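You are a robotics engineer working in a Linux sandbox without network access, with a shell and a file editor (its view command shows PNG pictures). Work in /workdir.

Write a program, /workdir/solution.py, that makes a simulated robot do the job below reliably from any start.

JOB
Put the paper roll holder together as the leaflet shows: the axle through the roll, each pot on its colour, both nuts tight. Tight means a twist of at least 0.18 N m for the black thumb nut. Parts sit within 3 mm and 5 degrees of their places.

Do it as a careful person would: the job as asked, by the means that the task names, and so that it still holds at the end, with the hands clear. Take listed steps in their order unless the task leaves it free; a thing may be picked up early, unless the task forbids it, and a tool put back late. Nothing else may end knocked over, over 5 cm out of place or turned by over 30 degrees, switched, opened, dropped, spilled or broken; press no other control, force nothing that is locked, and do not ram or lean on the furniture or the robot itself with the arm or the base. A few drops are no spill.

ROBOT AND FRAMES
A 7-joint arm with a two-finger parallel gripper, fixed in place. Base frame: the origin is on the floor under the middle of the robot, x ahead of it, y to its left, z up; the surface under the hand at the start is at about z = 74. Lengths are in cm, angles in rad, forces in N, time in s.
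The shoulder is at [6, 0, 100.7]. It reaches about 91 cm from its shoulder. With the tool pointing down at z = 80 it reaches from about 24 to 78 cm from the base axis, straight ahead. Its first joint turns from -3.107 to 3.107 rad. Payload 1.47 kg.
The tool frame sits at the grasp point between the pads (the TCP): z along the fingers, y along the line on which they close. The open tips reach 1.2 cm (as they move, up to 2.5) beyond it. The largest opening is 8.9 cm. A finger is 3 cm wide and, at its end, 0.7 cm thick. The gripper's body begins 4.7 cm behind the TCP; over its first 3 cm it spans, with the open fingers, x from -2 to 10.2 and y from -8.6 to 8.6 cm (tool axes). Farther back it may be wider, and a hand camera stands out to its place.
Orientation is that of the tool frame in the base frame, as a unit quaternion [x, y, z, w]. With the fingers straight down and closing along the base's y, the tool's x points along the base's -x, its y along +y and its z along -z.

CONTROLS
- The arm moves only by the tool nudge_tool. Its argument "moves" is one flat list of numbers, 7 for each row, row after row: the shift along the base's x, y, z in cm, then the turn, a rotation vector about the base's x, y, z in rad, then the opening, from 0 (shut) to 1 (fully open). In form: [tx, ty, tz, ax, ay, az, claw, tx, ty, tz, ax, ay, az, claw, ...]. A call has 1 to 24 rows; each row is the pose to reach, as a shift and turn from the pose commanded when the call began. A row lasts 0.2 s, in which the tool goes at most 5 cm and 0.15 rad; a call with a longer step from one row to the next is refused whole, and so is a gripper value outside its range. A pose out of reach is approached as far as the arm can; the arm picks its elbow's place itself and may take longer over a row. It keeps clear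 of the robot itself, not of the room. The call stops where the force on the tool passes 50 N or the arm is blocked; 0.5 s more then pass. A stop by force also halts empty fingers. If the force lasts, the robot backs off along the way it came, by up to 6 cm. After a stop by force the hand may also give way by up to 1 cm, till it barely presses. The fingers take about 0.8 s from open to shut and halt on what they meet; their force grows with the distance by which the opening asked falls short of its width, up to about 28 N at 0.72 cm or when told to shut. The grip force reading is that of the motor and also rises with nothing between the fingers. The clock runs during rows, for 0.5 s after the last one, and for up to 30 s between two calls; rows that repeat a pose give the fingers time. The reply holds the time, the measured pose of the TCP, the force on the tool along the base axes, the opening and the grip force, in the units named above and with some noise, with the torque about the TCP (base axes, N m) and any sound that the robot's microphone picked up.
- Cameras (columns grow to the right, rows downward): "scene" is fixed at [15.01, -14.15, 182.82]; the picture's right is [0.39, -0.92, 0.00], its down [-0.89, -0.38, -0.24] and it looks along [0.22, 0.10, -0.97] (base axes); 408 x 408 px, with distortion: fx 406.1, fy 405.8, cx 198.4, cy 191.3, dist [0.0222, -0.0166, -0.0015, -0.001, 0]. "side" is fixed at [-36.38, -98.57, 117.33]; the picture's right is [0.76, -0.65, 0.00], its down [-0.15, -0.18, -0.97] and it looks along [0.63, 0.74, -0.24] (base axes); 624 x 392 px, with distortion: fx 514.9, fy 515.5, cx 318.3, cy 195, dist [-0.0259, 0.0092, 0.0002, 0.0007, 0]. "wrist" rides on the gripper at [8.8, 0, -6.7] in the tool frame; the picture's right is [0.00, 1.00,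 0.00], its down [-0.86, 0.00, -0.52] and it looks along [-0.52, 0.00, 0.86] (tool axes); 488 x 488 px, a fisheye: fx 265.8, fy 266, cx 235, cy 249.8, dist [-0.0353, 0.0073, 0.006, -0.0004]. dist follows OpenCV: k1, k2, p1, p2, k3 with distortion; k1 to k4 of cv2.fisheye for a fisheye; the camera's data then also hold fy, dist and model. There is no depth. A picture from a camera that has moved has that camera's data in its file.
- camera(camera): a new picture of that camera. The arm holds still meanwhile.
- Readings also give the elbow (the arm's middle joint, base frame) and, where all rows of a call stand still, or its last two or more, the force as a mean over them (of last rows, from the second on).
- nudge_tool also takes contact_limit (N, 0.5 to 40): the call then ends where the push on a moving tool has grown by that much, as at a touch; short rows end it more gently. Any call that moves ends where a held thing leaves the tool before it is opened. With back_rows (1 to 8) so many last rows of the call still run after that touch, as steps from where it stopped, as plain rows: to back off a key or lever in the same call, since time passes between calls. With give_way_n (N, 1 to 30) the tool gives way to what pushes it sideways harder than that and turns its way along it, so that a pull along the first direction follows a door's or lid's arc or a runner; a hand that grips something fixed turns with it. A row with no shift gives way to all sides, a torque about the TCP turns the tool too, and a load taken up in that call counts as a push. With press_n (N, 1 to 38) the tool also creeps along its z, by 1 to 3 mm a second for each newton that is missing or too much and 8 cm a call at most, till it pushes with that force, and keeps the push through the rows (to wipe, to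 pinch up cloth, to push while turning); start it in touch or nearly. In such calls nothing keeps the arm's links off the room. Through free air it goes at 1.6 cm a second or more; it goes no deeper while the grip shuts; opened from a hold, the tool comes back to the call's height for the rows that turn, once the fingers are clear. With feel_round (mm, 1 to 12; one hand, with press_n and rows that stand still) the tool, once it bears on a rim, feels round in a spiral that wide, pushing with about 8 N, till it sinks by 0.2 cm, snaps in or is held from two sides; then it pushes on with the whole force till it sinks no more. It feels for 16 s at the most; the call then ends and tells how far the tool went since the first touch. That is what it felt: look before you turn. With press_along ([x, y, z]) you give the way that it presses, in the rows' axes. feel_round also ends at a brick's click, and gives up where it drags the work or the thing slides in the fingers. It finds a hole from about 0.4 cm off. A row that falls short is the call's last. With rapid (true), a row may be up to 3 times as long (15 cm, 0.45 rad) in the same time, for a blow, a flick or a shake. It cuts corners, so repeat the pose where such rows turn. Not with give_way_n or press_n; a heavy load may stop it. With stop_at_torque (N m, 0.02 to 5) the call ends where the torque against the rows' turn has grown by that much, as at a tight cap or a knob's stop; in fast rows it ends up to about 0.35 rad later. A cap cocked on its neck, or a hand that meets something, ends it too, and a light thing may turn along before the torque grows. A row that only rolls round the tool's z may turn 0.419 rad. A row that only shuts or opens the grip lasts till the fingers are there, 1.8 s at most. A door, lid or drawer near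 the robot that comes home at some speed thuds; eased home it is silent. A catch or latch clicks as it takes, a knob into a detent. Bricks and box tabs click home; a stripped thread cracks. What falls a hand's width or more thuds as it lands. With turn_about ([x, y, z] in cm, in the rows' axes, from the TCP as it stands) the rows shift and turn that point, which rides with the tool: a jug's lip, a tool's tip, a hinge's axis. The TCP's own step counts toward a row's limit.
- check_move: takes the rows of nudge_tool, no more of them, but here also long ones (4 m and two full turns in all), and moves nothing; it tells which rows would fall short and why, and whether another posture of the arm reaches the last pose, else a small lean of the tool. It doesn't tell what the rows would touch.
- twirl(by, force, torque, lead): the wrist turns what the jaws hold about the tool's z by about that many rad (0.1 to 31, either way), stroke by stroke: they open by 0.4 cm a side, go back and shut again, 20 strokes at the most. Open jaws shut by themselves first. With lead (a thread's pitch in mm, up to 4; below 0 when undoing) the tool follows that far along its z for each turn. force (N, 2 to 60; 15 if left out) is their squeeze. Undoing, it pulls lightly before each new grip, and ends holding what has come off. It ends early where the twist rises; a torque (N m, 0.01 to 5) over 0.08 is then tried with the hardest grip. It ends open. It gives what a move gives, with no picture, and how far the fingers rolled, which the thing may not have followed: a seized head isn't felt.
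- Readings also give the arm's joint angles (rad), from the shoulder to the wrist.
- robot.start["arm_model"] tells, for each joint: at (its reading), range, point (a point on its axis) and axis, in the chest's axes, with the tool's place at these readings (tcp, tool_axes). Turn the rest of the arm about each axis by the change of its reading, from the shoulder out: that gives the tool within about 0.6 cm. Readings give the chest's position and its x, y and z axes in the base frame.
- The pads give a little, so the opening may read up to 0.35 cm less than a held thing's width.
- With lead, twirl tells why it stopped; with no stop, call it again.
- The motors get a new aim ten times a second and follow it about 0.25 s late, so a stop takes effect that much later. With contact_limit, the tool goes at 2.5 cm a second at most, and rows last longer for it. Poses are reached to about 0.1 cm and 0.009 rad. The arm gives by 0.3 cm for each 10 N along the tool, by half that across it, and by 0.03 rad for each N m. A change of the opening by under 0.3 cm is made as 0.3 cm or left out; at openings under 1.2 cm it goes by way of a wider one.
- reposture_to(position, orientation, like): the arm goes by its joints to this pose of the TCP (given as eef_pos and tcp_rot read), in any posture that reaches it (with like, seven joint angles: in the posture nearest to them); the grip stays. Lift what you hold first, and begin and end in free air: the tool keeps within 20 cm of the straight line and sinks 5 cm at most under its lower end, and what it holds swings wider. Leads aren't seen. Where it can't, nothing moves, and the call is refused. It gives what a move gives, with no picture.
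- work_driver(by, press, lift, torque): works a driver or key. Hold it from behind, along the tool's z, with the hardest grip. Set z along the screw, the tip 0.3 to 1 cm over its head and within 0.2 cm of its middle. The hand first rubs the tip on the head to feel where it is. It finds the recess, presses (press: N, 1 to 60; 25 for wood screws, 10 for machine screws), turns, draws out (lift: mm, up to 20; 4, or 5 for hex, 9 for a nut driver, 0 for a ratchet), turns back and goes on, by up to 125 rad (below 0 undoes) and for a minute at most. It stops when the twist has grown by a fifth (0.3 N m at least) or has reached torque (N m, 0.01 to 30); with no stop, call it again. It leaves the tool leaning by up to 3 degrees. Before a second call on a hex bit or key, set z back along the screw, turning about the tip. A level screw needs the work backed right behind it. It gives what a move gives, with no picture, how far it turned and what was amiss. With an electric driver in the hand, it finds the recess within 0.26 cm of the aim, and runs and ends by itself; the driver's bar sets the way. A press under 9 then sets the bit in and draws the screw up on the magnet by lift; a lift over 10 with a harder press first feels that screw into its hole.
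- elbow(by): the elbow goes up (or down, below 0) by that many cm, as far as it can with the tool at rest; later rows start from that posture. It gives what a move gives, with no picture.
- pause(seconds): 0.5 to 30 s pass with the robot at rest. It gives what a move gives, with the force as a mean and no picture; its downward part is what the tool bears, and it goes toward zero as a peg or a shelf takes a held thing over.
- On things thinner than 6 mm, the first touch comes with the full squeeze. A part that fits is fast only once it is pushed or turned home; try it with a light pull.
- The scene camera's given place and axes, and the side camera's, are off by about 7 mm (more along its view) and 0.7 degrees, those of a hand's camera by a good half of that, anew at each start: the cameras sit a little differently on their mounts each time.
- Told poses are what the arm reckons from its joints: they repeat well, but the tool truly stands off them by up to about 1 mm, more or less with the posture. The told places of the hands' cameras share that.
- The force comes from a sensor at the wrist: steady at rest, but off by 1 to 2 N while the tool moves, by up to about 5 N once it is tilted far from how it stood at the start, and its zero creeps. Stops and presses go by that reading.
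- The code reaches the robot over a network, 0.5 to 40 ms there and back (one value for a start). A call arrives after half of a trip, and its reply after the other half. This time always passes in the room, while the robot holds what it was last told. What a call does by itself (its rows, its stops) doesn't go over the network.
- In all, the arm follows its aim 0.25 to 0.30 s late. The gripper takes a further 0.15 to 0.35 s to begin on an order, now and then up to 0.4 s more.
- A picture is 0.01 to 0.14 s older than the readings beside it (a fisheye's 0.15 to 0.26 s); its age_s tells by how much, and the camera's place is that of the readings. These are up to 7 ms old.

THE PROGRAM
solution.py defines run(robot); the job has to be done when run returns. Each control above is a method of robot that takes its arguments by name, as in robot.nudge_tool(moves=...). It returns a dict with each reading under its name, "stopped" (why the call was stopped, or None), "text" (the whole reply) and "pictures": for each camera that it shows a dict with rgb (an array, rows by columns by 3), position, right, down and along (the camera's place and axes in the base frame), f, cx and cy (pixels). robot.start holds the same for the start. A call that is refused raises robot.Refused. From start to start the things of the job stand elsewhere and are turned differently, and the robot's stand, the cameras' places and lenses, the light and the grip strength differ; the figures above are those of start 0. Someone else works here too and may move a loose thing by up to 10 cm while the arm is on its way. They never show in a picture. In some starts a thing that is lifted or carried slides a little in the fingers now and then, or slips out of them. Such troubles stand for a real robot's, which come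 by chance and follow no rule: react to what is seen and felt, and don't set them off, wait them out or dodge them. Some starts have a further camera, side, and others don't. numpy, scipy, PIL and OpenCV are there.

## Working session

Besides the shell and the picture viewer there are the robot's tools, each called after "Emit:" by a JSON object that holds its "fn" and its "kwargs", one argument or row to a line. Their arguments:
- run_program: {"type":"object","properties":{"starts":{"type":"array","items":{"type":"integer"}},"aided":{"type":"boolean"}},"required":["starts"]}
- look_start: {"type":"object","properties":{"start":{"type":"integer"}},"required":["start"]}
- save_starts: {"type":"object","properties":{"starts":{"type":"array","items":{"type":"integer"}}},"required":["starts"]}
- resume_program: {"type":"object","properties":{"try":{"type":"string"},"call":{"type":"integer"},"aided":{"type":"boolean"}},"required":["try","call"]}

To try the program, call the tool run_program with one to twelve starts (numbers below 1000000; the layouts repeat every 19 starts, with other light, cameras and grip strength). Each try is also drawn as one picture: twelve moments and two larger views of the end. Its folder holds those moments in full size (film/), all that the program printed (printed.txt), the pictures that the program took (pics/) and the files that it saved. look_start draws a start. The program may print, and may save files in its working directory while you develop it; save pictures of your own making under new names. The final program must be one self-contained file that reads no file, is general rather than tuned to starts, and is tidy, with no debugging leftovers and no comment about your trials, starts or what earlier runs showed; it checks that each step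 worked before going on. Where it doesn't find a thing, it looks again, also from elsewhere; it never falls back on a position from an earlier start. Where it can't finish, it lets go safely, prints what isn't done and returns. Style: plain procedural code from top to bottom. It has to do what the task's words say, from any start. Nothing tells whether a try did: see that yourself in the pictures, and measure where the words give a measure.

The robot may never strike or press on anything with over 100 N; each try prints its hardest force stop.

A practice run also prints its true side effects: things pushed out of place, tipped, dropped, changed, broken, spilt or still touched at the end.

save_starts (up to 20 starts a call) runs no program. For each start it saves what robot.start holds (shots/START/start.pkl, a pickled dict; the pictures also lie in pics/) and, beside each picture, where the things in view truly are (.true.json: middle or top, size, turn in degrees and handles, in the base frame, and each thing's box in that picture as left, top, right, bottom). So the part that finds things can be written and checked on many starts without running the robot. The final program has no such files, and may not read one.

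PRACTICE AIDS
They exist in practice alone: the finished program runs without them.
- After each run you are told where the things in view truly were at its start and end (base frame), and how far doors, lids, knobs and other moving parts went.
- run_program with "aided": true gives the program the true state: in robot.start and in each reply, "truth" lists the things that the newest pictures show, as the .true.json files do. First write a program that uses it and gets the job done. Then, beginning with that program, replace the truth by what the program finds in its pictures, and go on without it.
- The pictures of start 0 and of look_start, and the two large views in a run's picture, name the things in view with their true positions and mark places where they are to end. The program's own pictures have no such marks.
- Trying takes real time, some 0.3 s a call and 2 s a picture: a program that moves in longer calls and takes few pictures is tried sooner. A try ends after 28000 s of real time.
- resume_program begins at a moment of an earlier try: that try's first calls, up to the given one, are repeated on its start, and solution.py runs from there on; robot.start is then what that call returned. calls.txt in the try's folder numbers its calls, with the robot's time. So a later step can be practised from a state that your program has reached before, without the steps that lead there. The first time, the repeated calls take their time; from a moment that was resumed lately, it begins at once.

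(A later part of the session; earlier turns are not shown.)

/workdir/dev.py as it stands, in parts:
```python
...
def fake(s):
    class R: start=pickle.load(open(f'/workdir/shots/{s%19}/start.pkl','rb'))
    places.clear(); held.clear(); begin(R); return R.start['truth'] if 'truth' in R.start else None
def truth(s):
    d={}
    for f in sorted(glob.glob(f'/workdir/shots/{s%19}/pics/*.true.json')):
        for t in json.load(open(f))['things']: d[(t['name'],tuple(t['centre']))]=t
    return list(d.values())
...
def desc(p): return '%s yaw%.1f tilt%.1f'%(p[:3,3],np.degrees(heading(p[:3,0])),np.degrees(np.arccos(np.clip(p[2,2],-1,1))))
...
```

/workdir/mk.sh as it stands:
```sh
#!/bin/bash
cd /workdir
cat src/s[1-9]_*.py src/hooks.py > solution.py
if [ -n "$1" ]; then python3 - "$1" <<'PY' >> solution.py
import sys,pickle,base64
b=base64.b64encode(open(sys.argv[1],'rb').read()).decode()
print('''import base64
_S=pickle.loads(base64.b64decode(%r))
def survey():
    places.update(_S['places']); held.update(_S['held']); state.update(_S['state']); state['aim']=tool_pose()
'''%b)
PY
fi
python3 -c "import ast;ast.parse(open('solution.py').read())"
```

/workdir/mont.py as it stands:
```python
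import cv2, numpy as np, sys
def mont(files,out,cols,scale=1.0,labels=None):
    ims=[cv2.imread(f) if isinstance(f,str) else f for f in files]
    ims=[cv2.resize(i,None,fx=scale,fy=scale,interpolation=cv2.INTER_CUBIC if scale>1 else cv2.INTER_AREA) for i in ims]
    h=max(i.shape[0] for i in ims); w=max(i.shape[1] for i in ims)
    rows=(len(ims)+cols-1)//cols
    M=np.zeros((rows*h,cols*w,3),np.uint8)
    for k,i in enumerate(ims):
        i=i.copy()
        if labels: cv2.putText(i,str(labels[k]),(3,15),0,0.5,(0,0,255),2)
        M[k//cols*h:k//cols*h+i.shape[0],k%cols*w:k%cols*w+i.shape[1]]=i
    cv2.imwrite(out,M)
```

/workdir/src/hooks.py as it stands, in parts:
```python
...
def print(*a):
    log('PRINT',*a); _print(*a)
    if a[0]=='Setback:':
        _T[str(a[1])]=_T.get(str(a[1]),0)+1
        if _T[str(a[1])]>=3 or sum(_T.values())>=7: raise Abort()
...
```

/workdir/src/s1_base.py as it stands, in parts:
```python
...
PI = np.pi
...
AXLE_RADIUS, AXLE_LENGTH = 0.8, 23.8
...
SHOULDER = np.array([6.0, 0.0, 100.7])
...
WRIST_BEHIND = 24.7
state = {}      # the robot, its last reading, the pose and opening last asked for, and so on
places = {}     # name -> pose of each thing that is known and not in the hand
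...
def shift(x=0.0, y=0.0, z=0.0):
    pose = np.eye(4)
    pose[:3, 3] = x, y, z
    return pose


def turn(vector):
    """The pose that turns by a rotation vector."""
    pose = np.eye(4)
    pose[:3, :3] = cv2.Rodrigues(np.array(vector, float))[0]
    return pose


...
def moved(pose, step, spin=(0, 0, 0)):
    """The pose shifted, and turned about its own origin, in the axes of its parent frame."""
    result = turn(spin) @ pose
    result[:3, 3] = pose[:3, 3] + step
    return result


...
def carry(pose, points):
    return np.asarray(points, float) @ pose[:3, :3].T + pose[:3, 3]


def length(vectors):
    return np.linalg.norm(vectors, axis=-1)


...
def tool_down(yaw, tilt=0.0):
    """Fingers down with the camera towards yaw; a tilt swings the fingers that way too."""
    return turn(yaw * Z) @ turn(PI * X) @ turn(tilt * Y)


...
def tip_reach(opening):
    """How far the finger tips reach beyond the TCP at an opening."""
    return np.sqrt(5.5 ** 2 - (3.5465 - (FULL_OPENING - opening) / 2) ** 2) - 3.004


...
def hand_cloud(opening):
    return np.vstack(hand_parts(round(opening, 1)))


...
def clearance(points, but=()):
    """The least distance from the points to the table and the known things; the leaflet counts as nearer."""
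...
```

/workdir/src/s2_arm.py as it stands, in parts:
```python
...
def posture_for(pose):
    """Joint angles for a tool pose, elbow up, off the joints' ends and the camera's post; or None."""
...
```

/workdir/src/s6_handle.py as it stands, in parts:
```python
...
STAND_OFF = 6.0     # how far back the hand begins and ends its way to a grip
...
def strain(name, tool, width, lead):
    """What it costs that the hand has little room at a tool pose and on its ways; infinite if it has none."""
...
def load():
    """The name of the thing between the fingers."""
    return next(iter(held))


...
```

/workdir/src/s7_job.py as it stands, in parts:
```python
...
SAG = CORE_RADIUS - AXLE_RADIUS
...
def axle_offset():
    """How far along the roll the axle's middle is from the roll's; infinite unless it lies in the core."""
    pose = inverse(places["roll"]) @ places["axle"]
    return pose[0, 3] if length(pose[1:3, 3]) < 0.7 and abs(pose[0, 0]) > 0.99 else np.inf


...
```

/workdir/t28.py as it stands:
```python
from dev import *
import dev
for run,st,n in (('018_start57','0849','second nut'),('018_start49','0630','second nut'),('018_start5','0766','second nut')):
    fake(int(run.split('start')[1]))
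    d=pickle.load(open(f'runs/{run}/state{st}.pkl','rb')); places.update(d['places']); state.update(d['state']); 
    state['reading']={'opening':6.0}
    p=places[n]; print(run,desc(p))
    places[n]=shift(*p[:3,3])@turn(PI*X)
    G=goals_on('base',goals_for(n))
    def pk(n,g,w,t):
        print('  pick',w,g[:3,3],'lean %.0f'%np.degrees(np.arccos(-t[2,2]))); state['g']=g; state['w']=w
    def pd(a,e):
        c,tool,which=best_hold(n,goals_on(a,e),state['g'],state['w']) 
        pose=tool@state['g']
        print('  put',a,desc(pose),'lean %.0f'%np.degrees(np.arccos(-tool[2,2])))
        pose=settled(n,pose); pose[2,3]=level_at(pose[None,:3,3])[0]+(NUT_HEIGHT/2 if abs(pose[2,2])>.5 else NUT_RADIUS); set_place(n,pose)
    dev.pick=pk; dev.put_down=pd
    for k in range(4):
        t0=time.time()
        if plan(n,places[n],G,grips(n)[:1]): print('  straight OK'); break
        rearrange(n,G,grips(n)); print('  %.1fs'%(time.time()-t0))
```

```bash
cd /workdir; export OMP_NUM_THREADS=1; python3 - <<'E'
from dev import *
for t in truth(5): print(t['name'],t['centre'],t.get('yaw'),t.get('size'))
E
cat t26.py | head -40; cat nutlib.py
```

```text
roll holder base [43.3, 7.3, 76.1] 88.0 [32.0, 23.0, 4.3]
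slotted holder cheek [40.6, -18.8, 78.9] -85.0 [1.6, 5.6, 8.6]
slotted holder cheek [51.6, -17.8, 78.9] -85.0 [1.6, 5.6, 8.6]
green crayon pot [49.3, -23.5, 78.6] 26.0 [5.0, 5.0, 5.6]
red crayon pot [35.6, -26.6, 78.6] 95.0 [5.0, 5.0, 5.6]
blue crayon pot [61.7, -32.6, 78.6] 46.0 [5.0, 5.0, 5.6]
yellow crayon pot [54.4, -33.3, 78.6] -85.0 [5.0, 5.0, 5.6]
drawing paper roll [45.3, 50.4, 78.0] 8.0 [21.0, 5.6, 5.6]
wooden roll axle [46.5, 42.3, 77.6] 8.0 [23.8, 1.6, 1.6]
paper guide bar [47.5, 35.3, 77.1] 8.0 [28.0, 2.2, 1.0]
black thumb nut [36.9, -34.3, 76.4] -54.0 [2.8, 2.8, 1.3]
black thumb nut [27.8, -37.1, 74.6] -31.0 [2.8, 2.8, 1.3]
holder parts board [46.2, -25.8, 74.9] -85.0 [25.0, 30.0, 1.8]
from nutlib import *
for run in sys.argv[1:]:
    V,T=survey_views(run); TT=np.array(list(T))
    if 'parts board' not in places: continue
    t0=time.time(); st=sweep(NUTS[0],V,places['parts board'][:3,3],38,8); t1=time.time()
    R=[refine(NUTS[0],s,V,0) for s in st]
    print(run,list(T.values()),'%.0fs %.0fs'%(t1-t0,time.time()-t1),' '.join('%s%.2f'%('*' if length(TT-s[:3,3]).min()<1.8 else '',r[1]) if r[1]>.1 or length(TT-s[:3,3]).min()<1.8 else '.' for s,r in zip(st,R)),flush=True)
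from dev import *
import re
def survey_views(run):
    d='runs/'+run; fake(int(run.split('start')[1])); vs=[]
    for l in open(d+'/log.txt'):
        m=re.match(r'   \. \d+ view v(\d+)',l)
        if m: vs.append(int(m.group(1)))
        if 'survey base' in l: break
    at(run,vs[-1]+1); S=dict(state); P=dict(places)
    k=0
    while not pickle.load(open(f'{d}/v{k:03d}.pkl','rb'))['mount'][:3,3].any(): k+=1
    V=at(run,vs[-1],list(range(1,min(k,6)))+vs[-3:-1]); state.update(S); places.clear(); places.update(P)
    T={tuple(t[0]):t[2] for v in V for t in tru(v,'nut')}
    for n in NUTS: places.pop(n,None)
    return V,T
def crop(v,p,s,size=300):
    u=project(v,np.array(p,float)); im=raw(v,s); im=cv2.getRectSubPix(im,(size,size),tuple(float(x) for x in (u+.5)*s-.5))
    return (255*(im/255.)**0.7).astype(np.uint8)
```

```bash
cd /workdir; export OMP_NUM_THREADS=1; sed -i "s/    p=places\[n\]; print(run,desc(p))/    p=places[n]; print(run,desc(p)); places.setdefault('parts board',shift(46.2,-25.8,75.8)@turn(np.radians(5)*Z))/; s/pose=settled(n,pose);/pose=settled(n,pose) if pose[2,2]<.6 else shift(*pose[:3,3]);/" t28.py; python3 t28.py
```

```text
018_start57 [ 30.57 -28.95  76.51] yaw141.3 tilt0.1
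  pick 2.76 [-1.2   0.    2.15] lean 60
  put parts board [ 42.67 -29.19  77.66] yaw138.0 tilt90.1 lean 30
  6.2s
  pick 2.76 [0.  0.  2.1] lean 30
  put parts board [ 42.67 -29.19  77.72] yaw-31.5 tilt45.1 lean 15
  0.4s
  straight OK
018_start49 [47.39 11.47 76.49] yaw148.7 tilt0.1
  pick 2.76 [-1.2   0.    2.15] lean 60
  put parts board [47.39 11.47 77.62] yaw148.7 tilt90.0 lean 30
  6.6s
  pick 2.76 [0.  0.  2.1] lean 30
  put parts board [47.39 11.47 77.67] yaw8.2 tilt45.0 lean 15
  0.4s
  straight OK
018_start5 [ 27.67 -37.13  74.79] yaw102.9 tilt0.0
  pick 2.76 [-1.2   0.    2.15] lean 60
  put parts board [ 37.84 -33.56  77.63] yaw-107.6 tilt90.0 lean 30
  5.1s
  pick 2.76 [0.  0.  2.1] lean 30
  put parts board [ 37.84 -33.56  77.69] yaw-55.0 tilt45.0 lean 15
  0.2s
  straight OK
```

```bash
cd /workdir; ./mk.sh; wc solution.py
```

```text
 1944 12070 92320 solution.py
```

Emit:
{"fn": "run_program", "kwargs": {
  "starts": [76,81,68,53,84,64,79,88,71,55,59,48],
  "aided": true
}}

```text
start 76: the program ran to its end; ended at 1368 s after 862 calls; force stops 0; side effects: none; picture: runs/020_start76/film.png
truly, at the start (base frame, cm): roll holder base middle [41.5, 14.2, 76.1], turned -2.0 degrees; slotted holder cheek middle [35.0, -14.5, 78.9], turned -91.0 degrees; slotted holder cheek middle [46.0, -14.8, 78.9], turned -91.0 degrees; green crayon pot middle [32.8, -23.1, 78.6], turned 158.0 degrees; red crayon pot middle [40.4, -26.3, 78.6], turned -16.0 degrees; blue crayon pot middle [53.9, -31.4, 78.6], turned -171.0 degrees; yellow crayon pot middle [61.1, -15.5, 76.5], turned -93.0 degrees; drawing paper roll middle [41.0, 49.8, 78.0], turned -7.0 degrees; wooden roll axle middle [40.0, 41.7, 77.6], turned -7.0 degrees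; paper guide bar middle [39.2, 34.7, 77.1], turned -7.0 degrees; black thumb nut middle [27.1, -12.1, 76.4], turned -133.0 degrees; black thumb nut middle [40.8, -38.8, 74.6], turned -48.0 degrees; paper roll board middle [40.1, 42.7, 75.6], turned -97.0 degrees
truly, at the end (base frame, cm): roll holder base middle [41.2, 13.8, 76.1], turned -3.0 degrees; slotted holder cheek middle [29.2, 14.3, 79.1], turned -3.0 degrees; slotted holder cheek middle [53.2, 13.2, 79.1], turned 177.0 degrees; green crayon pot middle [45.1, 21.2, 78.1], turned -141.0 degrees; red crayon pot middle [31.1, 21.9, 78.1], turned 60.0 degrees; blue crayon pot middle [52.0, 20.9, 78.1], turned -105.0 degrees; yellow crayon pot middle [38.1, 21.5, 78.1], turned -11.0 degrees; drawing paper roll middle [41.2, 13.8, 81.0], turned -3.0 degrees; wooden roll axle middle [41.2, 13.8, 81.2], turned -3.0 degrees; paper guide bar middle [40.8, 5.0, 76.9], turned -3.0 degrees; black thumb nut middle [28.2, 5.6, 78.0], turned 47.0 degrees; black thumb nut middle [53.3, 4.4, 78.0], turned -58.0 degrees; paper roll board middle [40.1, 42.7, 75.6], turned -97.0 degrees; paper roll holder leaflet middle [70.0, 13.5, 87.3], turned -88.0 degrees
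Setback: the second nut is upside down
The paper roll holder is put together.

start 81: the program ran to its end; ended at 1258 s after 751 calls; force stops 0; side effects: none; picture: runs/020_start81/film.png
truly, at the start (base frame, cm): roll holder base middle [43.3, 7.3, 76.1], turned 88.0 degrees; slotted holder cheek middle [40.6, -18.8, 78.9], turned -85.0 degrees; slotted holder cheek middle [51.6, -17.8, 78.9], turned -85.0 degrees; green crayon pot middle [49.3, -23.5, 78.6], turned 26.0 degrees; red crayon pot middle [35.6, -26.6, 78.6], turned 95.0 degrees; blue crayon pot middle [61.7, -32.6, 78.6], turned 46.0 degrees; yellow crayon pot middle [54.4, -33.3, 78.6], turned -85.0 degrees; drawing paper roll middle [45.3, 50.4, 78.0], turned 8.0 degrees; wooden roll axle middle [46.5, 42.3, 77.6], turned 8.0 degrees; paper guide bar middle [47.5, 35.3, 77.1], turned 8.0 degrees; black thumb nut middle [36.9, -34.3, 76.4], turned -54.0 degrees; black thumb nut middle [27.8, -37.1, 74.6], turned -31.0 degrees; holder parts board middle [46.2, -25.8, 74.9], turned -85.0 degrees
truly, at the end (base frame, cm): roll holder base middle [43.2, 6.9, 76.1], turned 87.0 degrees; slotted holder cheek middle [43.8, 18.9, 79.1], turned -93.0 degrees; slotted holder cheek middle [42.6, -5.1, 79.1], turned 87.0 degrees; green crayon pot middle [35.8, 10.8, 78.1], turned 140.0 degrees; red crayon pot middle [35.1, -3.2, 78.1], turned 95.0 degrees; blue crayon pot middle [36.1, 17.9, 78.1], turned 119.0 degrees; yellow crayon pot middle [35.5, 3.9, 78.1], turned -31.0 degrees; drawing paper roll middle [43.2, 7.0, 81.0], turned 87.0 degrees; wooden roll axle middle [43.2, 7.0, 81.2], turned 87.0 degrees; paper guide bar middle [52.0, 6.5, 76.9], turned 87.0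 degrees; black thumb nut middle [52.6, 19.0, 78.0], turned 153.0 degrees; black thumb nut middle [51.3, -6.1, 78.0], turned -128.0 degrees; paper roll holder leaflet middle [74.4, 6.1, 87.3], turned -90.0 degrees; paper roll board middle [46.3, 43.2, 75.6], turned -82.0 degrees; holder parts board middle [46.2, -25.8, 74.9], turned -85.0 degrees
Setback: the second nut is upside down
The paper roll holder is put together.

start 68: the program ran to its end; ended at 1366 s after 879 calls; force stops 0; side effects: none; picture: runs/020_start68/film.png
truly, at the start (base frame, cm): roll holder base middle [29.6, 38.8, 76.1], turned -47.0 degrees; slotted holder cheek middle [46.0, 19.9, 78.9], turned -52.0 degrees; slotted holder cheek middle [54.7, 26.7, 78.9], turned -52.0 degrees; green crayon pot middle [53.6, 11.3, 78.6], turned 117.0 degrees; red crayon pot middle [66.4, 2.4, 76.5], turned -143.0 degrees; blue crayon pot middle [72.8, 31.5, 76.5], turned -56.0 degrees; yellow crayon pot middle [74.4, 20.9, 77.5], turned -132.0 degrees; drawing paper roll middle [3.2, 69.0, 78.0], turned 50.0 degrees; wooden roll axle middle [9.5, 63.7, 77.6], turned 50.0 degrees; paper guide bar middle [14.9, 59.3, 77.1], turned 50.0 degrees; black thumb nut middle [54.8, 2.6, 76.4], turned 150.0 degrees; black thumb nut middle [53.1, -5.0, 74.6], turned 19.0 degrees; holder parts board middle [54.5, 17.1, 74.9], turned -52.0 degrees
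truly, at the end (base frame, cm): roll holder base middle [29.6, 38.5, 76.1], turned -47.0 degrees; slotted holder cheek middle [21.4, 47.3, 79.1], turned -47.0 degrees; slotted holder cheek middle [37.8, 29.8, 79.1], turned 133.0 degrees; green crayon pot middle [37.5, 41.1, 78.1], turned -168.0 degrees; red crayon pot middle [27.9, 51.4, 78.1], turned 10.0 degrees; blue crayon pot middle [42.3, 35.9, 78.1], turned -53.0 degrees; yellow crayon pot middle [32.8, 46.2, 78.1], turned -68.0 degrees; drawing paper roll middle [29.6, 38.5, 81.0], turned 133.0 degrees; wooden roll axle middle [29.5, 38.6, 81.2], turned 133.0 degrees; paper guide bar middle [23.1, 32.5, 76.9], turned 133.0 degrees; black thumb nut middle [14.6, 41.7, 78.0], turned 6.0 degrees; black thumb nut middle [31.7, 23.3, 78.0], turned -41.0 degrees; holder parts board middle [54.5, 17.1, 74.9], turned -52.0 degrees; paper roll holder leaflet middle [51.9, 61.3, 87.3], turned -43.0 degrees
Setback: the second nut is upside down
The paper roll holder is put together.

start 53: the program ran to its end; ended at 1201 s after 743 calls; force stops 0; side effects: none; picture: runs/020_start53/film.png
truly, at the start (base frame, cm): roll holder base middle [47.6, 4.5, 76.1], turned -85.0 degrees; slotted holder cheek middle [41.7, -21.5, 78.9], turned -91.0 degrees; slotted holder cheek middle [52.7, -21.6, 78.9], turned -91.0 degrees; green crayon pot middle [44.1, -29.0, 78.6], turned -91.0 degrees; red crayon pot middle [34.9, -29.9, 78.6], turned -90.0 degrees; blue crayon pot middle [59.9, -24.0, 78.6], turned -173.0 degrees; yellow crayon pot middle [57.5, -36.7, 78.6], turned -117.0 degrees; drawing paper roll middle [46.5, 44.2, 78.0], turned 4.0 degrees; wooden roll axle middle [47.0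, 36.1, 77.6], turned 4.0 degrees; paper guide bar middle [47.5, 29.1, 77.1], turned 4.0 degrees; black thumb nut middle [52.2, -13.5, 74.6], turned 167.0 degrees; black thumb nut middle [33.4, -18.3, 76.4], turned -123.0 degrees; holder parts board middle [46.6, -29.0, 74.9], turned -91.0 degrees
truly, at the end (base frame, cm): roll holder base middle [47.5, 4.4, 76.1], turned -85.0 degrees; slotted holder cheek middle [48.6, -7.5, 79.1], turned 95.0 degrees; slotted holder cheek middle [46.3, 16.3, 79.1], turned -85.0 degrees; green crayon pot middle [55.4, 1.7, 78.1], turned -42.0 degrees; red crayon pot middle [54.1, 15.6, 78.1], turned -19.0 degrees; blue crayon pot middle [56.0, -5.3, 78.1], turned 171.0 degrees; yellow crayon pot middle [54.7, 8.6, 78.1], turned -30.0 degrees; drawing paper roll middle [47.5, 4.4, 81.0], turned 95.0 degrees; wooden roll axle middle [47.5, 4.4, 81.2], turned 95.0 degrees; paper guide bar middle [38.7, 3.6, 76.9], turned 95.0 degrees; black thumb nut middle [39.9, -9.0, 78.0], turned 48.0 degrees; black thumb nut middle [37.5, 16.1, 78.0], turned 82.0 degrees; paper roll board middle [47.0, 37.1, 75.6], turned -86.0 degrees; paper roll holder leaflet middle [74.8, 7.3, 87.3], turned -91.0 degrees
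Setback: the second nut is upside down
The paper roll holder is put together.

start 84: the program ran to its end; ended at 1300 s after 802 calls; force stops 0; side effects: none; picture: runs/020_start84/film.png
truly, at the start (base frame, cm): roll holder base middle [49.5, 12.9, 76.1], turned -96.0 degrees; slotted holder cheek middle [41.7, -13.3, 78.9], turned -95.0 degrees; slotted holder cheek middle [52.7, -14.3, 78.9], turned -95.0 degrees; green crayon pot middle [33.2, -21.4, 78.6], turned -17.0 degrees; red crayon pot middle [42.8, -29.2, 78.6], turned -95.0 degrees; blue crayon pot middle [57.9, -22.4, 78.6], turned -10.0 degrees; yellow crayon pot middle [54.4, -34.4, 78.6], turned 45.0 degrees; drawing paper roll middle [44.9, 55.6, 78.0], turned 7.0 degrees; wooden roll axle middle [46.0, 47.5, 77.6], turned 7.0 degrees; paper guide bar middle [46.9, 40.5, 77.1], turned 7.0 degrees; black thumb nut middle [29.1, -32.9, 75.4], turned 177.0 degrees; black thumb nut middle [30.8, -10.5, 75.4], turned 76.0 degrees; holder parts board middle [46.0, -21.2, 74.9], turned -95.0 degrees
truly, at the end (base frame, cm): roll holder base middle [49.2, 12.8, 76.1], turned -96.0 degrees; slotted holder cheek middle [47.9, 0.9, 79.1], turned 84.0 degrees; slotted holder cheek middle [50.5, 24.7, 79.1], turned -96.0 degrees; green crayon pot middle [56.4, 8.5, 78.1], turned 55.0 degrees; red crayon pot middle [57.9, 22.5, 78.1], turned -12.0 degrees; blue crayon pot middle [55.6, 1.5, 78.1], turned 50.0 degrees; yellow crayon pot middle [57.2, 15.5, 78.1], turned 99.0 degrees; drawing paper roll middle [49.2, 12.8, 81.0], turned 84.0 degrees; wooden roll axle middle [49.2, 12.9, 81.2], turned 84.0 degrees; paper guide bar middle [40.4, 13.8, 76.9], turned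 84.0 degrees; black thumb nut middle [39.1, 1.2, 78.0], turned 93.0 degrees; black thumb nut middle [41.8, 26.3, 78.0], turned -165.0 degrees; holder parts board middle [46.0, -21.2, 74.9], turned -95.0 degrees; paper roll holder leaflet middle [74.9, 12.9, 87.3], turned -93.0 degrees
Setback: the second nut is upside down
The paper roll holder is put together.

start 64: the program ran to its end; ended at 1343 s after 779 calls; force stops 0; side effects: none; picture: runs/020_start64/film.png
truly, at the start (base frame, cm): roll holder base middle [46.4, 13.8, 76.1], turned -86.0 degrees; slotted holder cheek middle [39.2, -15.6, 78.9], turned -90.0 degrees; slotted holder cheek middle [50.2, -15.6, 78.9], turned -90.0 degrees; green crayon pot middle [31.1, -24.2, 78.6], turned -5.0 degrees; red crayon pot middle [47.5, -43.1, 76.5], turned 5.0 degrees; blue crayon pot middle [66.8, -33.8, 76.5], turned 92.0 degrees; yellow crayon pot middle [66.3, -17.5, 76.5], turned -84.0 degrees; drawing paper roll middle [48.1, 54.4, 78.0], turned -3.0 degrees; wooden roll axle middle [47.6, 46.2, 77.6], turned -3.0 degrees; paper guide bar middle [47.2, 39.2, 77.1], turned -3.0 degrees; black thumb nut middle [38.5, -35.1, 76.4], turned -112.0 degrees; black thumb nut middle [49.7, -27.6, 76.4], turned -91.0 degrees; paper roll holder leaflet middle [72.0, 8.1, 87.3], turned -94.0 degrees; paper roll board middle [47.7, 47.2, 75.6], turned -93.0 degrees
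truly, at the end (base frame, cm): roll holder base middle [45.6, 13.3, 76.1], turned -87.0 degrees; slotted holder cheek middle [45.0, 25.3, 79.1], turned -87.0 degrees; slotted holder cheek middle [46.2, 1.3, 79.1], turned 92.0 degrees; green crayon pot middle [53.4, 10.2, 78.1], turned 95.0 degrees; red crayon pot middle [52.6, 24.2, 78.1], turned -30.0 degrees; blue crayon pot middle [53.7, 3.3, 78.1], turned 67.0 degrees; yellow crayon pot middle [53.1, 17.3, 78.1], turned -95.0 degrees; drawing paper roll middle [45.6, 13.3, 81.0], turned 93.0 degrees; wooden roll axle middle [45.6, 13.4, 81.2], turned 93.0 degrees; paper guide bar middle [36.8, 12.9, 76.9], turned 93.0 degrees; black thumb nut middle [36.2, 25.5, 78.0], turned 125.0 degrees; black thumb nut middle [37.4, 0.3, 78.0], turned 87.0 degrees; holder parts board middle [44.1, -23.1, 74.9], turned -90.0 degrees; paper roll holder leaflet middle [72.0, 8.1, 87.3], turned -94.0 degrees
The paper roll holder is put together.

start 79: the program ran to its end; ended at 1039 s after 615 calls; force stops 0; side effects: none; picture: runs/020_start79/film.png
truly, at the start (base frame, cm): roll holder base middle [46.3, 11.3, 76.1], turned -91.0 degrees; slotted holder cheek middle [36.5, -16.2, 78.9], turned -92.0 degrees; slotted holder cheek middle [47.5, -16.6, 78.9], turned -92.0 degrees; green crayon pot middle [40.5, -22.7, 78.6], turned -7.0 degrees; red crayon pot middle [42.5, -35.7, 78.6], turned -121.0 degrees; blue crayon pot middle [52.1, -23.1, 78.6], turned 7.0 degrees; yellow crayon pot middle [50.7, -34.2, 78.6], turned 14.0 degrees; drawing paper roll middle [42.7, 50.8, 78.0], turned 1.0 degrees; wooden roll axle middle [42.8, 42.6, 77.6], turned 1.0 degrees; paper guide bar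 middle [43.0, 35.6, 77.1], turned 1.0 degrees; black thumb nut middle [25.7, -11.2, 75.5], turned 53.0 degrees; black thumb nut middle [28.6, -18.7, 76.4], turned -46.0 degrees; paper roll board middle [42.8, 43.6, 75.6], turned -89.0 degrees; paper roll holder leaflet middle [70.2, 10.1, 87.3], turned -93.0 degrees
truly, at the end (base frame, cm): roll holder base middle [46.0, 11.2, 76.1], turned -90.0 degrees; slotted holder cheek middle [45.9, -0.8, 79.1], turned 90.0 degrees; slotted holder cheek middle [46.1, 23.1, 79.1], turned -91.0 degrees; green crayon pot middle [53.7, 7.6, 78.1], turned 66.0 degrees; red crayon pot middle [53.7, 21.6, 78.1], turned -32.0 degrees; blue crayon pot middle [53.6, 0.6, 78.1], turned 74.0 degrees; yellow crayon pot middle [53.7, 14.7, 78.1], turned 94.0 degrees; drawing paper roll middle [46.0, 11.1, 81.0], turned 90.0 degrees; wooden roll axle middle [46.0, 11.2, 81.2], turned 90.0 degrees; paper guide bar middle [37.2, 11.2, 76.9], turned 90.0 degrees; black thumb nut middle [37.2, -1.4, 78.0], turned -156.0 degrees; black thumb nut middle [37.3, 23.8, 78.0], turned 165.0 degrees; holder parts board middle [41.3, -23.8, 74.9], turned -92.0 degrees; paper roll holder leaflet middle [70.2, 10.1, 87.3], turned -93.0 degrees; paper roll board middle [42.8, 43.6, 75.6], turned -89.0 degrees
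The paper roll holder is put together.

start 88: the program ran to its end; ended at 1190 s after 707 calls; force stops 0; side effects: none; picture: runs/020_start88/film.png
truly, at the start (base frame, cm): roll holder base middle [31.7, 49.8, 76.1], turned -46.0 degrees; slotted holder cheek middle [45.0, 24.0, 78.9], turned -46.0 degrees; slotted holder cheek middle [52.9, 31.7, 78.9], turned -46.0 degrees; green crayon pot middle [55.0, 21.9, 78.6], turned -30.0 degrees; red crayon pot middle [60.0, 12.0, 78.6], turned -8.0 degrees; blue crayon pot middle [71.7, 29.4, 77.5], turned 151.0 degrees; yellow crayon pot middle [68.2, 38.7, 76.5], turned 130.0 degrees; drawing paper roll middle [2.3, 76.2, 78.0], turned 52.0 degrees; wooden roll axle middle [8.7, 71.2, 77.6], turned 52.0 degrees; paper guide bar middle [14.2, 66.8, 77.1], turned 52.0 degrees; black thumb nut middle [63.4, 17.9, 76.4], turned 139.0 degrees; black thumb nut middle [42.0, 30.4, 75.4], turned -132.0 degrees; holder parts board middle [53.9, 22.1, 74.9], turned -46.0 degrees; paper roll holder leaflet middle [50.0, 70.5, 87.3], turned -44.0 degrees; small tree crown middle [49.8, 33.2, 56.6], turned 135.0 degrees
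truly, at the end (base frame, cm): roll holder base middle [31.6, 49.4, 76.1], turned -47.0 degrees; slotted holder cheek middle [39.8, 40.7, 79.1], turned 133.0 degrees; slotted holder cheek middle [23.4, 58.1, 79.1], turned -47.0 degrees; green crayon pot middle [39.5, 52.1, 78.1], turned 41.0 degrees; red crayon pot middle [29.9, 62.3, 78.1], turned 69.0 degrees; blue crayon pot middle [44.3, 47.1, 78.1], turned 173.0 degrees; yellow crayon pot middle [34.7, 57.3, 78.1], turned -133.0 degrees; drawing paper roll middle [2.3, 76.2, 78.0], turned 52.0 degrees; wooden roll axle middle [8.7, 71.1, 77.6], turned 52.0 degrees; paper guide bar middle [25.2, 43.3, 76.9], turned 133.0 degrees; black thumb nut middle [16.6, 52.5, 78.0], turned -17.0 degrees; black thumb nut middle [33.9, 34.2, 78.0], turned 111.0 degrees; paper roll holder leaflet middle [50.0, 70.5, 87.3], turned -44.0 degrees; holder parts board middle [53.9, 22.1, 74.9], turned -46.0 degrees; paper roll board middle [7.9, 71.8, 75.6], turned -38.0 degrees; model lawn middle [41.0, 58.7, 54.8], turned 135.0 degrees
Setback: the axle slipped out of the fingers
Setback: there is no room to take hold of the axle
Setback: there is no room to take hold of the axle
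Setback: there is no room to take hold of the axle
ABORT step ['roll']
Setback: the second nut slipped out of the fingers
Not done: axle

start 71: the program ran to its end; ended at 1289 s after 829 calls; force stops 0; side effects: none; picture: runs/020_start71/film.png
truly, at the start (base frame, cm): roll holder base middle [43.8, -0.7, 76.1], turned -91.0 degrees; slotted holder cheek middle [40.1, -31.0, 78.9], turned -92.0 degrees; slotted holder cheek middle [51.1, -31.4, 78.9], turned -92.0 degrees; green crayon pot middle [44.9, -42.2, 78.6], turned 160.0 degrees; red crayon pot middle [40.6, -50.6, 78.6], turned -53.0 degrees; blue crayon pot middle [56.0, -40.4, 78.6], turned -173.0 degrees; yellow crayon pot middle [58.3, -49.2, 78.6], turned -24.0 degrees; drawing paper roll middle [48.1, 38.5, 78.0], turned -7.0 degrees; wooden roll axle middle [47.1, 30.4, 77.6], turned -7.0 degrees; paper guide bar middle [46.2, 23.4, 77.1], turned -7.0 degrees; black thumb nut middle [41.7, -24.6, 75.4], turned -2.0 degrees; black thumb nut middle [33.5, -32.6, 76.4], turned -150.0 degrees; holder parts board middle [44.9, -38.7, 74.9], turned -92.0 degrees
truly, at the end (base frame, cm): roll holder base middle [43.7, -0.7, 76.1], turned -91.0 degrees; slotted holder cheek middle [43.9, 11.2, 79.1], turned -91.0 degrees; slotted holder cheek middle [43.5, -12.7, 79.1], turned 89.0 degrees; green crayon pot middle [51.3, -4.3, 78.1], turned 164.0 degrees; red crayon pot middle [51.6, 9.6, 78.1], turned 15.0 degrees; blue crayon pot middle [51.2, -11.4, 78.1], turned -145.0 degrees; yellow crayon pot middle [51.4, 2.6, 78.1], turned 79.0 degrees; drawing paper roll middle [43.7, -0.7, 81.0], turned 89.0 degrees; wooden roll axle middle [43.7, -0.7, 81.2],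 turned 89.0 degrees; paper guide bar middle [35.0, -0.6, 76.9], turned -91.0 degrees; black thumb nut middle [34.7, -13.2, 78.0], turned -115.0 degrees; black thumb nut middle [35.1, 12.0, 78.0], turned 19.0 degrees; paper roll holder leaflet middle [75.0, 1.9, 87.3], turned -90.0 degrees; paper roll board middle [47.2, 31.4, 75.6], turned -97.0 degrees
Setback: the second nut is upside down
The paper roll holder is put together.

start 55: the program ran to its end; ended at 1178 s after 727 calls; force stops 0; side effects: none; picture: runs/020_start55/film.png
truly, at the start (base frame, cm): roll holder base middle [37.8, 47.3, 76.1], turned -46.0 degrees; slotted holder cheek middle [49.0, 21.4, 78.9], turned -41.0 degrees; slotted holder cheek middle [56.3, 29.7, 78.9], turned -41.0 degrees; green crayon pot middle [55.6, 19.8, 78.6], turned 177.0 degrees; red crayon pot middle [68.0, 1.8, 76.5], turned 50.0 degrees; blue crayon pot middle [61.0, 36.2, 78.6], turned 16.0 degrees; yellow crayon pot middle [69.7, 29.7, 78.6], turned 73.0 degrees; drawing paper roll middle [6.4, 72.1, 78.0], turned 51.0 degrees; wooden roll axle middle [12.7, 66.9, 77.6], turned 51.0 degrees; paper guide bar middle [18.1, 62.5, 77.1], turned 51.0 degrees; black thumb nut middle [47.1, 14.1, 76.4], turned 59.0 degrees; black thumb nut middle [56.9, -1.0, 75.4], turned -13.0 degrees; holder parts board middle [57.9, 20.2, 74.9], turned -41.0 degrees; paper roll holder leaflet middle [54.8, 65.4, 87.3], turned -45.0 degrees
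truly, at the end (base frame, cm): roll holder base middle [37.7, 47.1, 76.1], turned -46.0 degrees; slotted holder cheek middle [29.4, 55.7, 79.1], turned -46.0 degrees; slotted holder cheek middle [46.2, 38.5, 79.1], turned 134.0 degrees; green crayon pot middle [45.6, 50.0, 78.1], turned -114.0 degrees; red crayon pot middle [35.8, 60.0, 78.1], turned 109.0 degrees; blue crayon pot middle [50.5, 44.9, 78.1], turned 58.0 degrees; yellow crayon pot middle [40.7, 55.0, 78.1], turned 142.0 degrees; drawing paper roll middle [37.8, 47.1, 81.0], turned 134.0 degrees; wooden roll axle middle [37.8, 47.2, 81.2], turned 134.0 degrees; paper guide bar middle [31.5, 40.9, 76.9], turned 134.0 degrees; black thumb nut middle [40.3, 32.0, 78.0], turned -145.0 degrees; black thumb nut middle [22.6, 50.0, 78.0], turned 109.0 degrees; paper roll board middle [12.0, 67.5, 75.6], turned -39.0 degrees; holder parts board middle [57.9, 20.2, 74.9], turned -41.0 degrees
Setback: the fingers missed the first nut
The paper roll holder is put together.

start 59: the program ran to its end; ended at 1264 s after 750 calls; force stops 0; side effects: none; picture: runs/020_start59/film.png
truly, at the start (base frame, cm): roll holder base middle [32.2, 45.5, 76.1], turned 53.0 degrees; slotted holder cheek middle [47.4, 22.5, 78.9], turned -46.0 degrees; slotted holder cheek middle [55.3, 30.2, 78.9], turned -46.0 degrees; green crayon pot middle [45.3, 36.9, 76.5], turned 45.0 degrees; red crayon pot middle [58.8, 11.7, 78.6], turned 62.0 degrees; blue crayon pot middle [64.2, 30.3, 78.6], turned 169.0 degrees; yellow crayon pot middle [68.3, 22.1, 78.6], turned -34.0 degrees; drawing paper roll middle [8.0, 74.3, 78.0], turned 46.0 degrees; wooden roll axle middle [13.9, 68.6, 77.6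], turned 46.0 degrees; paper guide bar middle [19.0, 63.8, 77.1], turned 46.0 degrees; black thumb nut middle [47.9, 15.4, 76.4], turned -73.0 degrees; black thumb nut middle [53.4, 2.4, 76.4], turned -78.0 degrees; holder parts board middle [56.2, 20.6, 74.9], turned -46.0 degrees
truly, at the end (base frame, cm): roll holder base middle [32.4, 45.1, 76.1], turned 53.0 degrees; slotted holder cheek middle [25.3, 35.5, 79.1], turned 53.0 degrees; slotted holder cheek middle [39.6, 54.8, 79.1], turned -127.0 degrees; green crayon pot middle [28.4, 52.5, 78.1], turned 13.0 degrees; red crayon pot middle [20.1, 41.3, 78.1], turned 122.0 degrees; blue crayon pot middle [32.6, 58.2, 78.1], turned -149.0 degrees; yellow crayon pot middle [24.3, 46.9, 78.1], turned 58.0 degrees; drawing paper roll middle [32.4, 45.2, 81.0], turned -127.0 degrees; wooden roll axle middle [32.5, 45.2, 81.2], turned -127.0 degrees; paper guide bar middle [39.5, 40.0, 76.9], turned 53.0 degrees; black thumb nut middle [32.0, 29.8, 78.0], turned 90.0 degrees; black thumb nut middle [47.0, 50.0, 78.0], turned 107.0 degrees; paper roll board middle [13.2, 69.3, 75.6], turned -44.0 degrees; paper roll holder leaflet middle [55.2, 65.1, 87.3], turned -46.0 degrees
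The paper roll holder is put together.

start 48: the program ran to its end; ended at 1051 s after 633 calls; force stops 0; side effects: none; picture: runs/020_start48/film.png
truly, at the start (base frame, cm): roll holder base middle [29.7, 42.1, 76.1], turned 46.0 degrees; slotted holder cheek middle [41.4, 22.1, 78.9], turned -44.0 degrees; slotted holder cheek middle [49.0, 30.1, 78.9], turned -44.0 degrees; green crayon pot middle [35.8, 16.2, 78.6], turned 16.0 degrees; red crayon pot middle [53.4, 24.9, 78.6], turned 133.0 degrees; blue crayon pot middle [56.8, 33.8, 78.6], turned 103.0 degrees; yellow crayon pot middle [69.6, 22.8, 78.6], turned 15.0 degrees; drawing paper roll middle [-2.7, 77.1, 78.0], turned 36.0 degrees; wooden roll axle middle [2.1, 70.4, 77.6], turned 36.0 degrees; paper guide bar middle [6.2, 64.8, 77.1], turned 36.0 degrees; black thumb nut middle [40.4, 27.1, 76.4], turned -135.0 degrees; black thumb nut middle [50.1, 16.4, 76.4], turned 102.0 degrees; holder parts board middle [50.3, 20.5, 74.9], turned -44.0 degrees; paper roll holder leaflet middle [47.7, 65.4, 87.3], turned -45.0 degrees
truly, at the end (base frame, cm): roll holder base middle [29.7, 42.0, 76.1], turned 45.0 degrees; slotted holder cheek middle [21.2, 33.5, 79.1], turned 45.0 degrees; slotted holder cheek middle [38.1, 50.5, 79.1], turned -135.0 degrees; green crayon pot middle [26.7, 49.9, 78.1], turned 54.0 degrees; red crayon pot middle [16.9, 39.9, 78.1], turned -153.0 degrees; blue crayon pot middle [31.7, 54.8, 78.1], turned 128.0 degrees; yellow crayon pot middle [21.8, 44.9, 78.1], turned 71.0 degrees; drawing paper roll middle [-2.5, 77.2, 78.0], turned 36.0 degrees; wooden roll axle middle [-10.8, 71.2, 77.8], turned 36.0 degrees; paper guide bar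 middle [35.9, 35.8, 76.9], turned 45.0 degrees; black thumb nut middle [44.8, 44.8, 78.0], turned 16.0 degrees; black thumb nut middle [27.1, 26.8, 78.0], turned -80.0 degrees; holder parts board middle [50.3, 20.5, 74.9], turned -44.0 degrees; paper roll holder leaflet middle [47.7, 65.4, 87.3], turned -45.0 degrees; paper roll board middle [1.5, 71.2, 75.6], turned -54.0 degrees
Setback: there is no way to push the axle in
Setback: there is no way to push the axle in
Setback: there is no way to push the axle in
ABORT step ['roll']
Not done: axle
```

```bash
cd /workdir; for s in 88 48; do echo == $s;  grep -v '^   \. ' runs/020_start$s/log.txt | awk '/STEP roll/{f=1} /STEP bar/{f=0} f' | cut -c1-170 | head -60; done; grep -v '^   \. ' runs/020_start88/log.txt | grep survey | cut -c1-150
```

```text
== 88
[340 t599 c247] ==== STEP roll
[347 t609 c249] measure roll True 0.76 [ 2.36 76.28 77.96] yaw51.3 tilt0.1 ERR[ 0.06  0.08 -0.04] y52.0 t0
[354 t623 c250]  recheck roll True [ 2.3  76.31 77.96] yaw51.8 tilt0.0 ERR[-0.    0.11 -0.04] y52.0 t0
[354 t623 c253] measure axle True 0.78 [ 8.75 71.25 77.53] yaw51.9 tilt0.1 ERR[ 0.05  0.05 -0.07] y52.0 t0
[354 t623 c253] feed_axle
[354 t623 c253] pick axle 1.6 [ 2.25 -0.    2.9 ] [ 6.65 68.57 78.92] hd52 lean30
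[367 t641 c255]   slid? 0.47 0.89
[367 t641 c255]  regauge axle [ 1.63 -0.06  4.4 ] ERR[0.14 0.29 2.31] y52.0 t0
[367 t645 c255] PRINT Setback: the axle slipped out of the fingers
[367 t645 c255] free_hand
[376 t657 c256] measure base True 0.96 [31.7  49.58 76.23] yaw-46.7 tilt0.1 ERR[0.1  0.08 0.13] y-47.0 t0
[376 t657 c256] ==== STEP roll
[384 t671 c257]  recheck axle False [ 8.8  71.4  76.54] yaw51.6 tilt12.8 ERR[ 0.1   0.3  -1.06] y52.0 t0
[384 t671 c257] measure roll True 0.94 [ 2.33 76.29 77.96] yaw51.5 tilt0.0 ERR[ 0.03  0.09 -0.04] y52.0 t0
[392 t682 c258]  recheck roll True [ 2.28 76.31 77.96] yaw51.9 tilt0.0 ERR[-0.02  0.11 -0.04] y52.0 t0
[392 t682 c259] measure axle True 0.82 [ 8.82 71.22 75.4 ] yaw51.5 tilt0.0 ERR[ 0.12  0.12 -2.2 ] y52.0 t0
[392 t682 c259] feed_axle
[392 t682 c259] rearrange axle
[392 t682 c263] PRINT Setback: there is no room to take hold of the axle
[392 t682 c263] free_hand
[399 t697 c264] measure base True 0.93 [31.66 49.57 76.24] yaw-46.8 tilt0.1 ERR[0.06 0.07 0.14] y-47.0 t0
[399 t697 c264] ==== STEP roll
[407 t708 c264]  recheck axle False [ 8.82 71.22 75.4 ] yaw51.5 tilt0.0 ERR[ 0.12  0.12 -2.2 ] y52.0 t0
[407 t708 c265] measure roll True 0.93 [ 2.31 76.28 77.95] yaw51.5 tilt0.1 ERR[ 0.01  0.08 -0.05] y52.0 t0
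[414 t719 c266]  recheck roll True [ 2.36 76.32 77.95] yaw51.7 tilt0.1 ERR[ 0.06  0.12 -0.05] y52.0 t0
[414 t719 c266] measure axle True 0.89 [ 9.29 70.84 75.51] yaw51.6 tilt0.0 ERR[ 0.59 -0.26 -2.09] y52.0 t0
[414 t719 c266] feed_axle
[414 t719 c266] rearrange axle
[414 t719 c270] PRINT Setback: there is no room to take hold of the axle
[414 t719 c270] free_hand
[422 t733 c271] measure base True 0.94 [31.68 49.58 76.24] yaw-46.8 tilt0.1 ERR[0.08 0.08 0.14] y-47.0 t0
[422 t733 c271] ==== STEP roll
[428 t741 c272] measure roll True 0.84 [ 2.32 76.23 77.97] yaw51.6 tilt0.0 ERR[ 0.02  0.03 -0.03] y52.0 t0
[435 t751 c273]  recheck roll True [ 2.36 76.31 77.98] yaw51.7 tilt0.0 ERR[ 0.06  0.11 -0.02] y52.0 t0
[435 t751 c274] measure axle True 0.86 [ 9.24 70.87 75.5 ] yaw51.7 tilt0.0 ERR[ 0.54 -0.23 -2.1 ] y52.0 t0
[435 t751 c274] feed_axle
[435 t751 c274] rearrange axle
[435 t751 c277] PRINT Setback: there is no room to take hold of the axle
[435 t751 c277] ABORT step ['roll']
[435 t751 c277] free_hand
== 48
[275 t488 c234] ==== STEP roll
[283 t502 c236] measure roll True 0.88 [-2.71 77.12 78.02] yaw36.0 tilt0.0 ERR[-0.01  0.02  0.02] y36.0 t0
[290 t513 c237]  recheck roll True [-2.7  77.14 78.02] yaw35.9 tilt0.0 ERR[0.   0.04 0.02] y36.0 t0
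[290 t513 c242] measure axle True 0.64 [ 2.17 70.51 77.61] yaw35.9 tilt0.0 ERR[0.07 0.11 0.01] y36.0 t0
[290 t513 c242] feed_axle
[290 t513 c243] pick axle 1.6 [2.6 0.  1.2] [ 0.06 68.98 78.8 ] hd36 lean0
[302 t535 c243]  regauge axle [2.75 0.02 1.13] ERR[0.05 0.01 0.09] y36.0 t1
[308 t542 c244]  regauge axle [2.75 0.01 1.1 ] ERR[0.12 0.08 0.12] y36.0 t16
[308 t542 c244]  recheck roll True [-2.7  77.14 78.02] yaw35.9 tilt0.0 ERR[0.   0.04 0.02] y36.0 t0
[309 t543 c244] brought axle [-13.1   69.27  79.09] hd36 lean15
[313 t548 c244]  recheck roll True [-2.7  77.14 78.02] yaw35.9 tilt0.0 ERR[0.   0.04 0.02] y36.0 t0
[314 t553 c244] release
[316 t556 c244] push_axle
[316 t556 c245] PRINT Setback: there is no way to push the axle in
[316 t556 c245] free_hand
[324 t566 c246] measure base True 0.96 [29.72 42.05 76.3 ] yaw45.6 tilt0.1 ERR[ 0.02 -0.05  0.2 ] y46.0 t0
[324 t566 c246] ==== STEP roll
[331 t574 c247] measure roll True 0.81 [-2.62 77.08 78.21] yaw35.8 tilt0.0 ERR[-0.02 -0.02  0.21] y36.0 t0
[341 t585 c248]  recheck roll True [-2.58 77.07 78.21] yaw35.8 tilt0.0 ERR[ 0.02 -0.03  0.21] y36.0 t0
[341 t585 c249] axle_in (array([-9.88,  0.  , -0.21]), 'ERR[0.41 0.2  0.19] y36.0 t21')
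[341 t585 c249] push_axle
[341 t585 c250] PRINT Setback: there is no way to push the axle in
[341 t585 c250] free_hand
[349 t598 c250] measure base True 0.92 [29.74 42.08 76.3 ] yaw45.7 tilt0.1 ERR[ 0.04 -0.02  0.2 ] y46.0 t0
[349 t598 c250] ==== STEP roll
[357 t612 c251] measure roll True 0.85 [-2.63 77.21 78.02] yaw36.0 tilt0.0 ERR[-0.03  0.11  0.02] y36.0 t0
[367 t623 c252]  recheck roll True [-2.58 77.12 78.02] yaw35.6 tilt0.0 ERR[0.02 0.02 0.02] y36.0 t0
[367 t623 c254] axle_in (array([-10.15,  -0.03,  -0.18]), 'ERR[0.18 0.09 0.05] y36.0 t21')
[367 t623 c254] push_axle
[367 t623 c255] PRINT Setback: there is no way to push the axle in
[367 t623 c255] ABORT step ['roll']
[367 t623 c255] free_hand
[49 t100 c130] survey base [31.71 49.84 76.24] yaw-45.9 tilt0.1
[49 t100 c130] survey leaflet [50.   70.7  74.68] yaw46.6 tilt0.0
[49 t100 c130] survey bar [14.3  66.91 76.92] yaw51.7 tilt0.0
[49 t100 c130] survey roll [ 2.31 76.19 78.07] yaw51.8 tilt0.0
[49 t100 c130] survey roll board [ 7.97 71.8  75.74] yaw51.7 tilt0.0
[49 t100 c130] survey axle [ 8.9  71.58 77.54] yaw51.8 tilt0.0
[49 t100 c130] survey parts board [53.92 22.08 75.75] yaw44.3 tilt0.0
[49 t100 c130] survey red pot [60.05 11.97 78.55] yaw-29.7 tilt0.0
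[49 t100 c130] survey yellow pot [68.28 38.69 76.45] yaw40.3 tilt90.0
[49 t100 c130] survey green pot [55.06 21.91 78.56] yaw-139.3 tilt0.0
[49 t100 c130] survey blue pot [71.72 29.3  77.43] yaw43.3 tilt27.9
[49 t100 c130] survey first cheek [52.97 31.66 78.86] yaw-45.9 tilt0.0
[49 t100 c130] survey second cheek [45.1  23.98 78.86] yaw-46.4 tilt0.0
[49 t100 c130] survey first nut [63.5  17.87 76.4 ] yaw-26.4 tilt0.0
[49 t100 c130] survey second nut [42.05 30.46 75.32] yaw-43.2 tilt90.0
```

```bash
cd /workdir; export OMP_NUM_THREADS=1; ls runs/020_start48 | grep state | tr '\n' ' '; cat > t21.py <<'E'
from dev import *
fake(48)
d=pickle.load(open('runs/020_start48/state0349.pkl','rb')); places.update(d['places']); state.update(d['state']); state['reading']={'opening':0.0}
offset=axle_offset(); print(offset, desc(places['roll']),desc(places['axle']))
end = places["roll"] @ turn((offset > 0) * PI * Z) @ shift(-AXLE_LENGTH / 2, 0, -SAG - 0.1)
lead = -(abs(offset) + 1.5) * end[:3, 0]
for pitch, way in product((0, 0.25, 0.5), (1, -1)):
    tool = end @ tool_down((way < 0) * PI, way * pitch) @ shift(-1.5 * way, 0, -tip_reach(0))
    ends = [tool, tool @ shift(z=-STAND_OFF), moved(tool, lead)]
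    print(pitch,way,tool[:3,3],[round(float(length(carry(p,-WRIST_BEHIND*Z)-SHOULDER)),1) for p in ends],[posture_for(p) for p in ends],clearance(carry(tool,hand_cloud(1)),['axle']),strain('axle',tool,0,lead))
E
python3 t21.py
```

```text
state0049.pkl state0078.pkl state0085.pkl state0116.pkl state0123.pkl state0154.pkl state0161.pkl state0191.pkl state0198.pkl state0229.pkl state0237.pkl state0267.pkl state0275.pkl state0324.pkl state0349.pkl state0367.pkl state0397.pkl state0404.pkl state0479.pkl state0486.pkl state0614.pkl -9.878796709128558 [-2.58 77.07 78.21] yaw35.8 tilt0.0 [-10.59  71.3   77.99] yaw35.9 tilt0.1
0 1 [-13.45  69.24  80.32] [72.0, 72.6, 69.0] [None, None, array([ 1.6 ,  1.12,  0.8 ,  1.03, -0.75,  1.26,  1.68])] 1.3999999999999915 inf
0 -1 [-13.45  69.24  80.32] [72.0, 72.6, 69.0] [None, None, array([ 1.6 ,  1.12,  0.8 ,  1.03, -0.75,  1.26, -1.46])] 1.3999999999999915 inf
0.25 1 [-13.9   68.92  79.87] [70.0, 70.1, 67.9] [array([ 1.58,  1.19,  0.8 ,  0.9 , -1.03,  1.3 ,  1.65]), array([ 1.6 ,  1.1 ,  0.8 ,  0.89, -0.97,  1.38,  1.63]), None] 1.2849336479586668 inf
0.25 -1 [-13.9   68.92  79.87] [70.0, 70.1, 67.9] [array([ 1.58,  1.19,  0.8 ,  0.9 , -1.03,  1.3 , -1.49]), array([ 1.6 ,  1.1 ,  0.8 ,  0.89, -0.97,  1.38, -1.51]), None] 1.2849336479586668 inf
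0.5 1 [-14.24  68.67  79.3 ] [68.6, 68.4, 67.6] [array([ 1.61,  1.17,  0.8 ,  1.02, -1.3 ,  1.32,  1.85]), None, None] 0.5946102915924314 inf
0.5 -1 [-14.24  68.67  79.3 ] [68.6, 68.4, 67.6] [array([ 1.61,  1.17,  0.8 ,  1.02, -1.3 ,  1.32, -1.29]), None, None] 0.5946102915924314 inf
```

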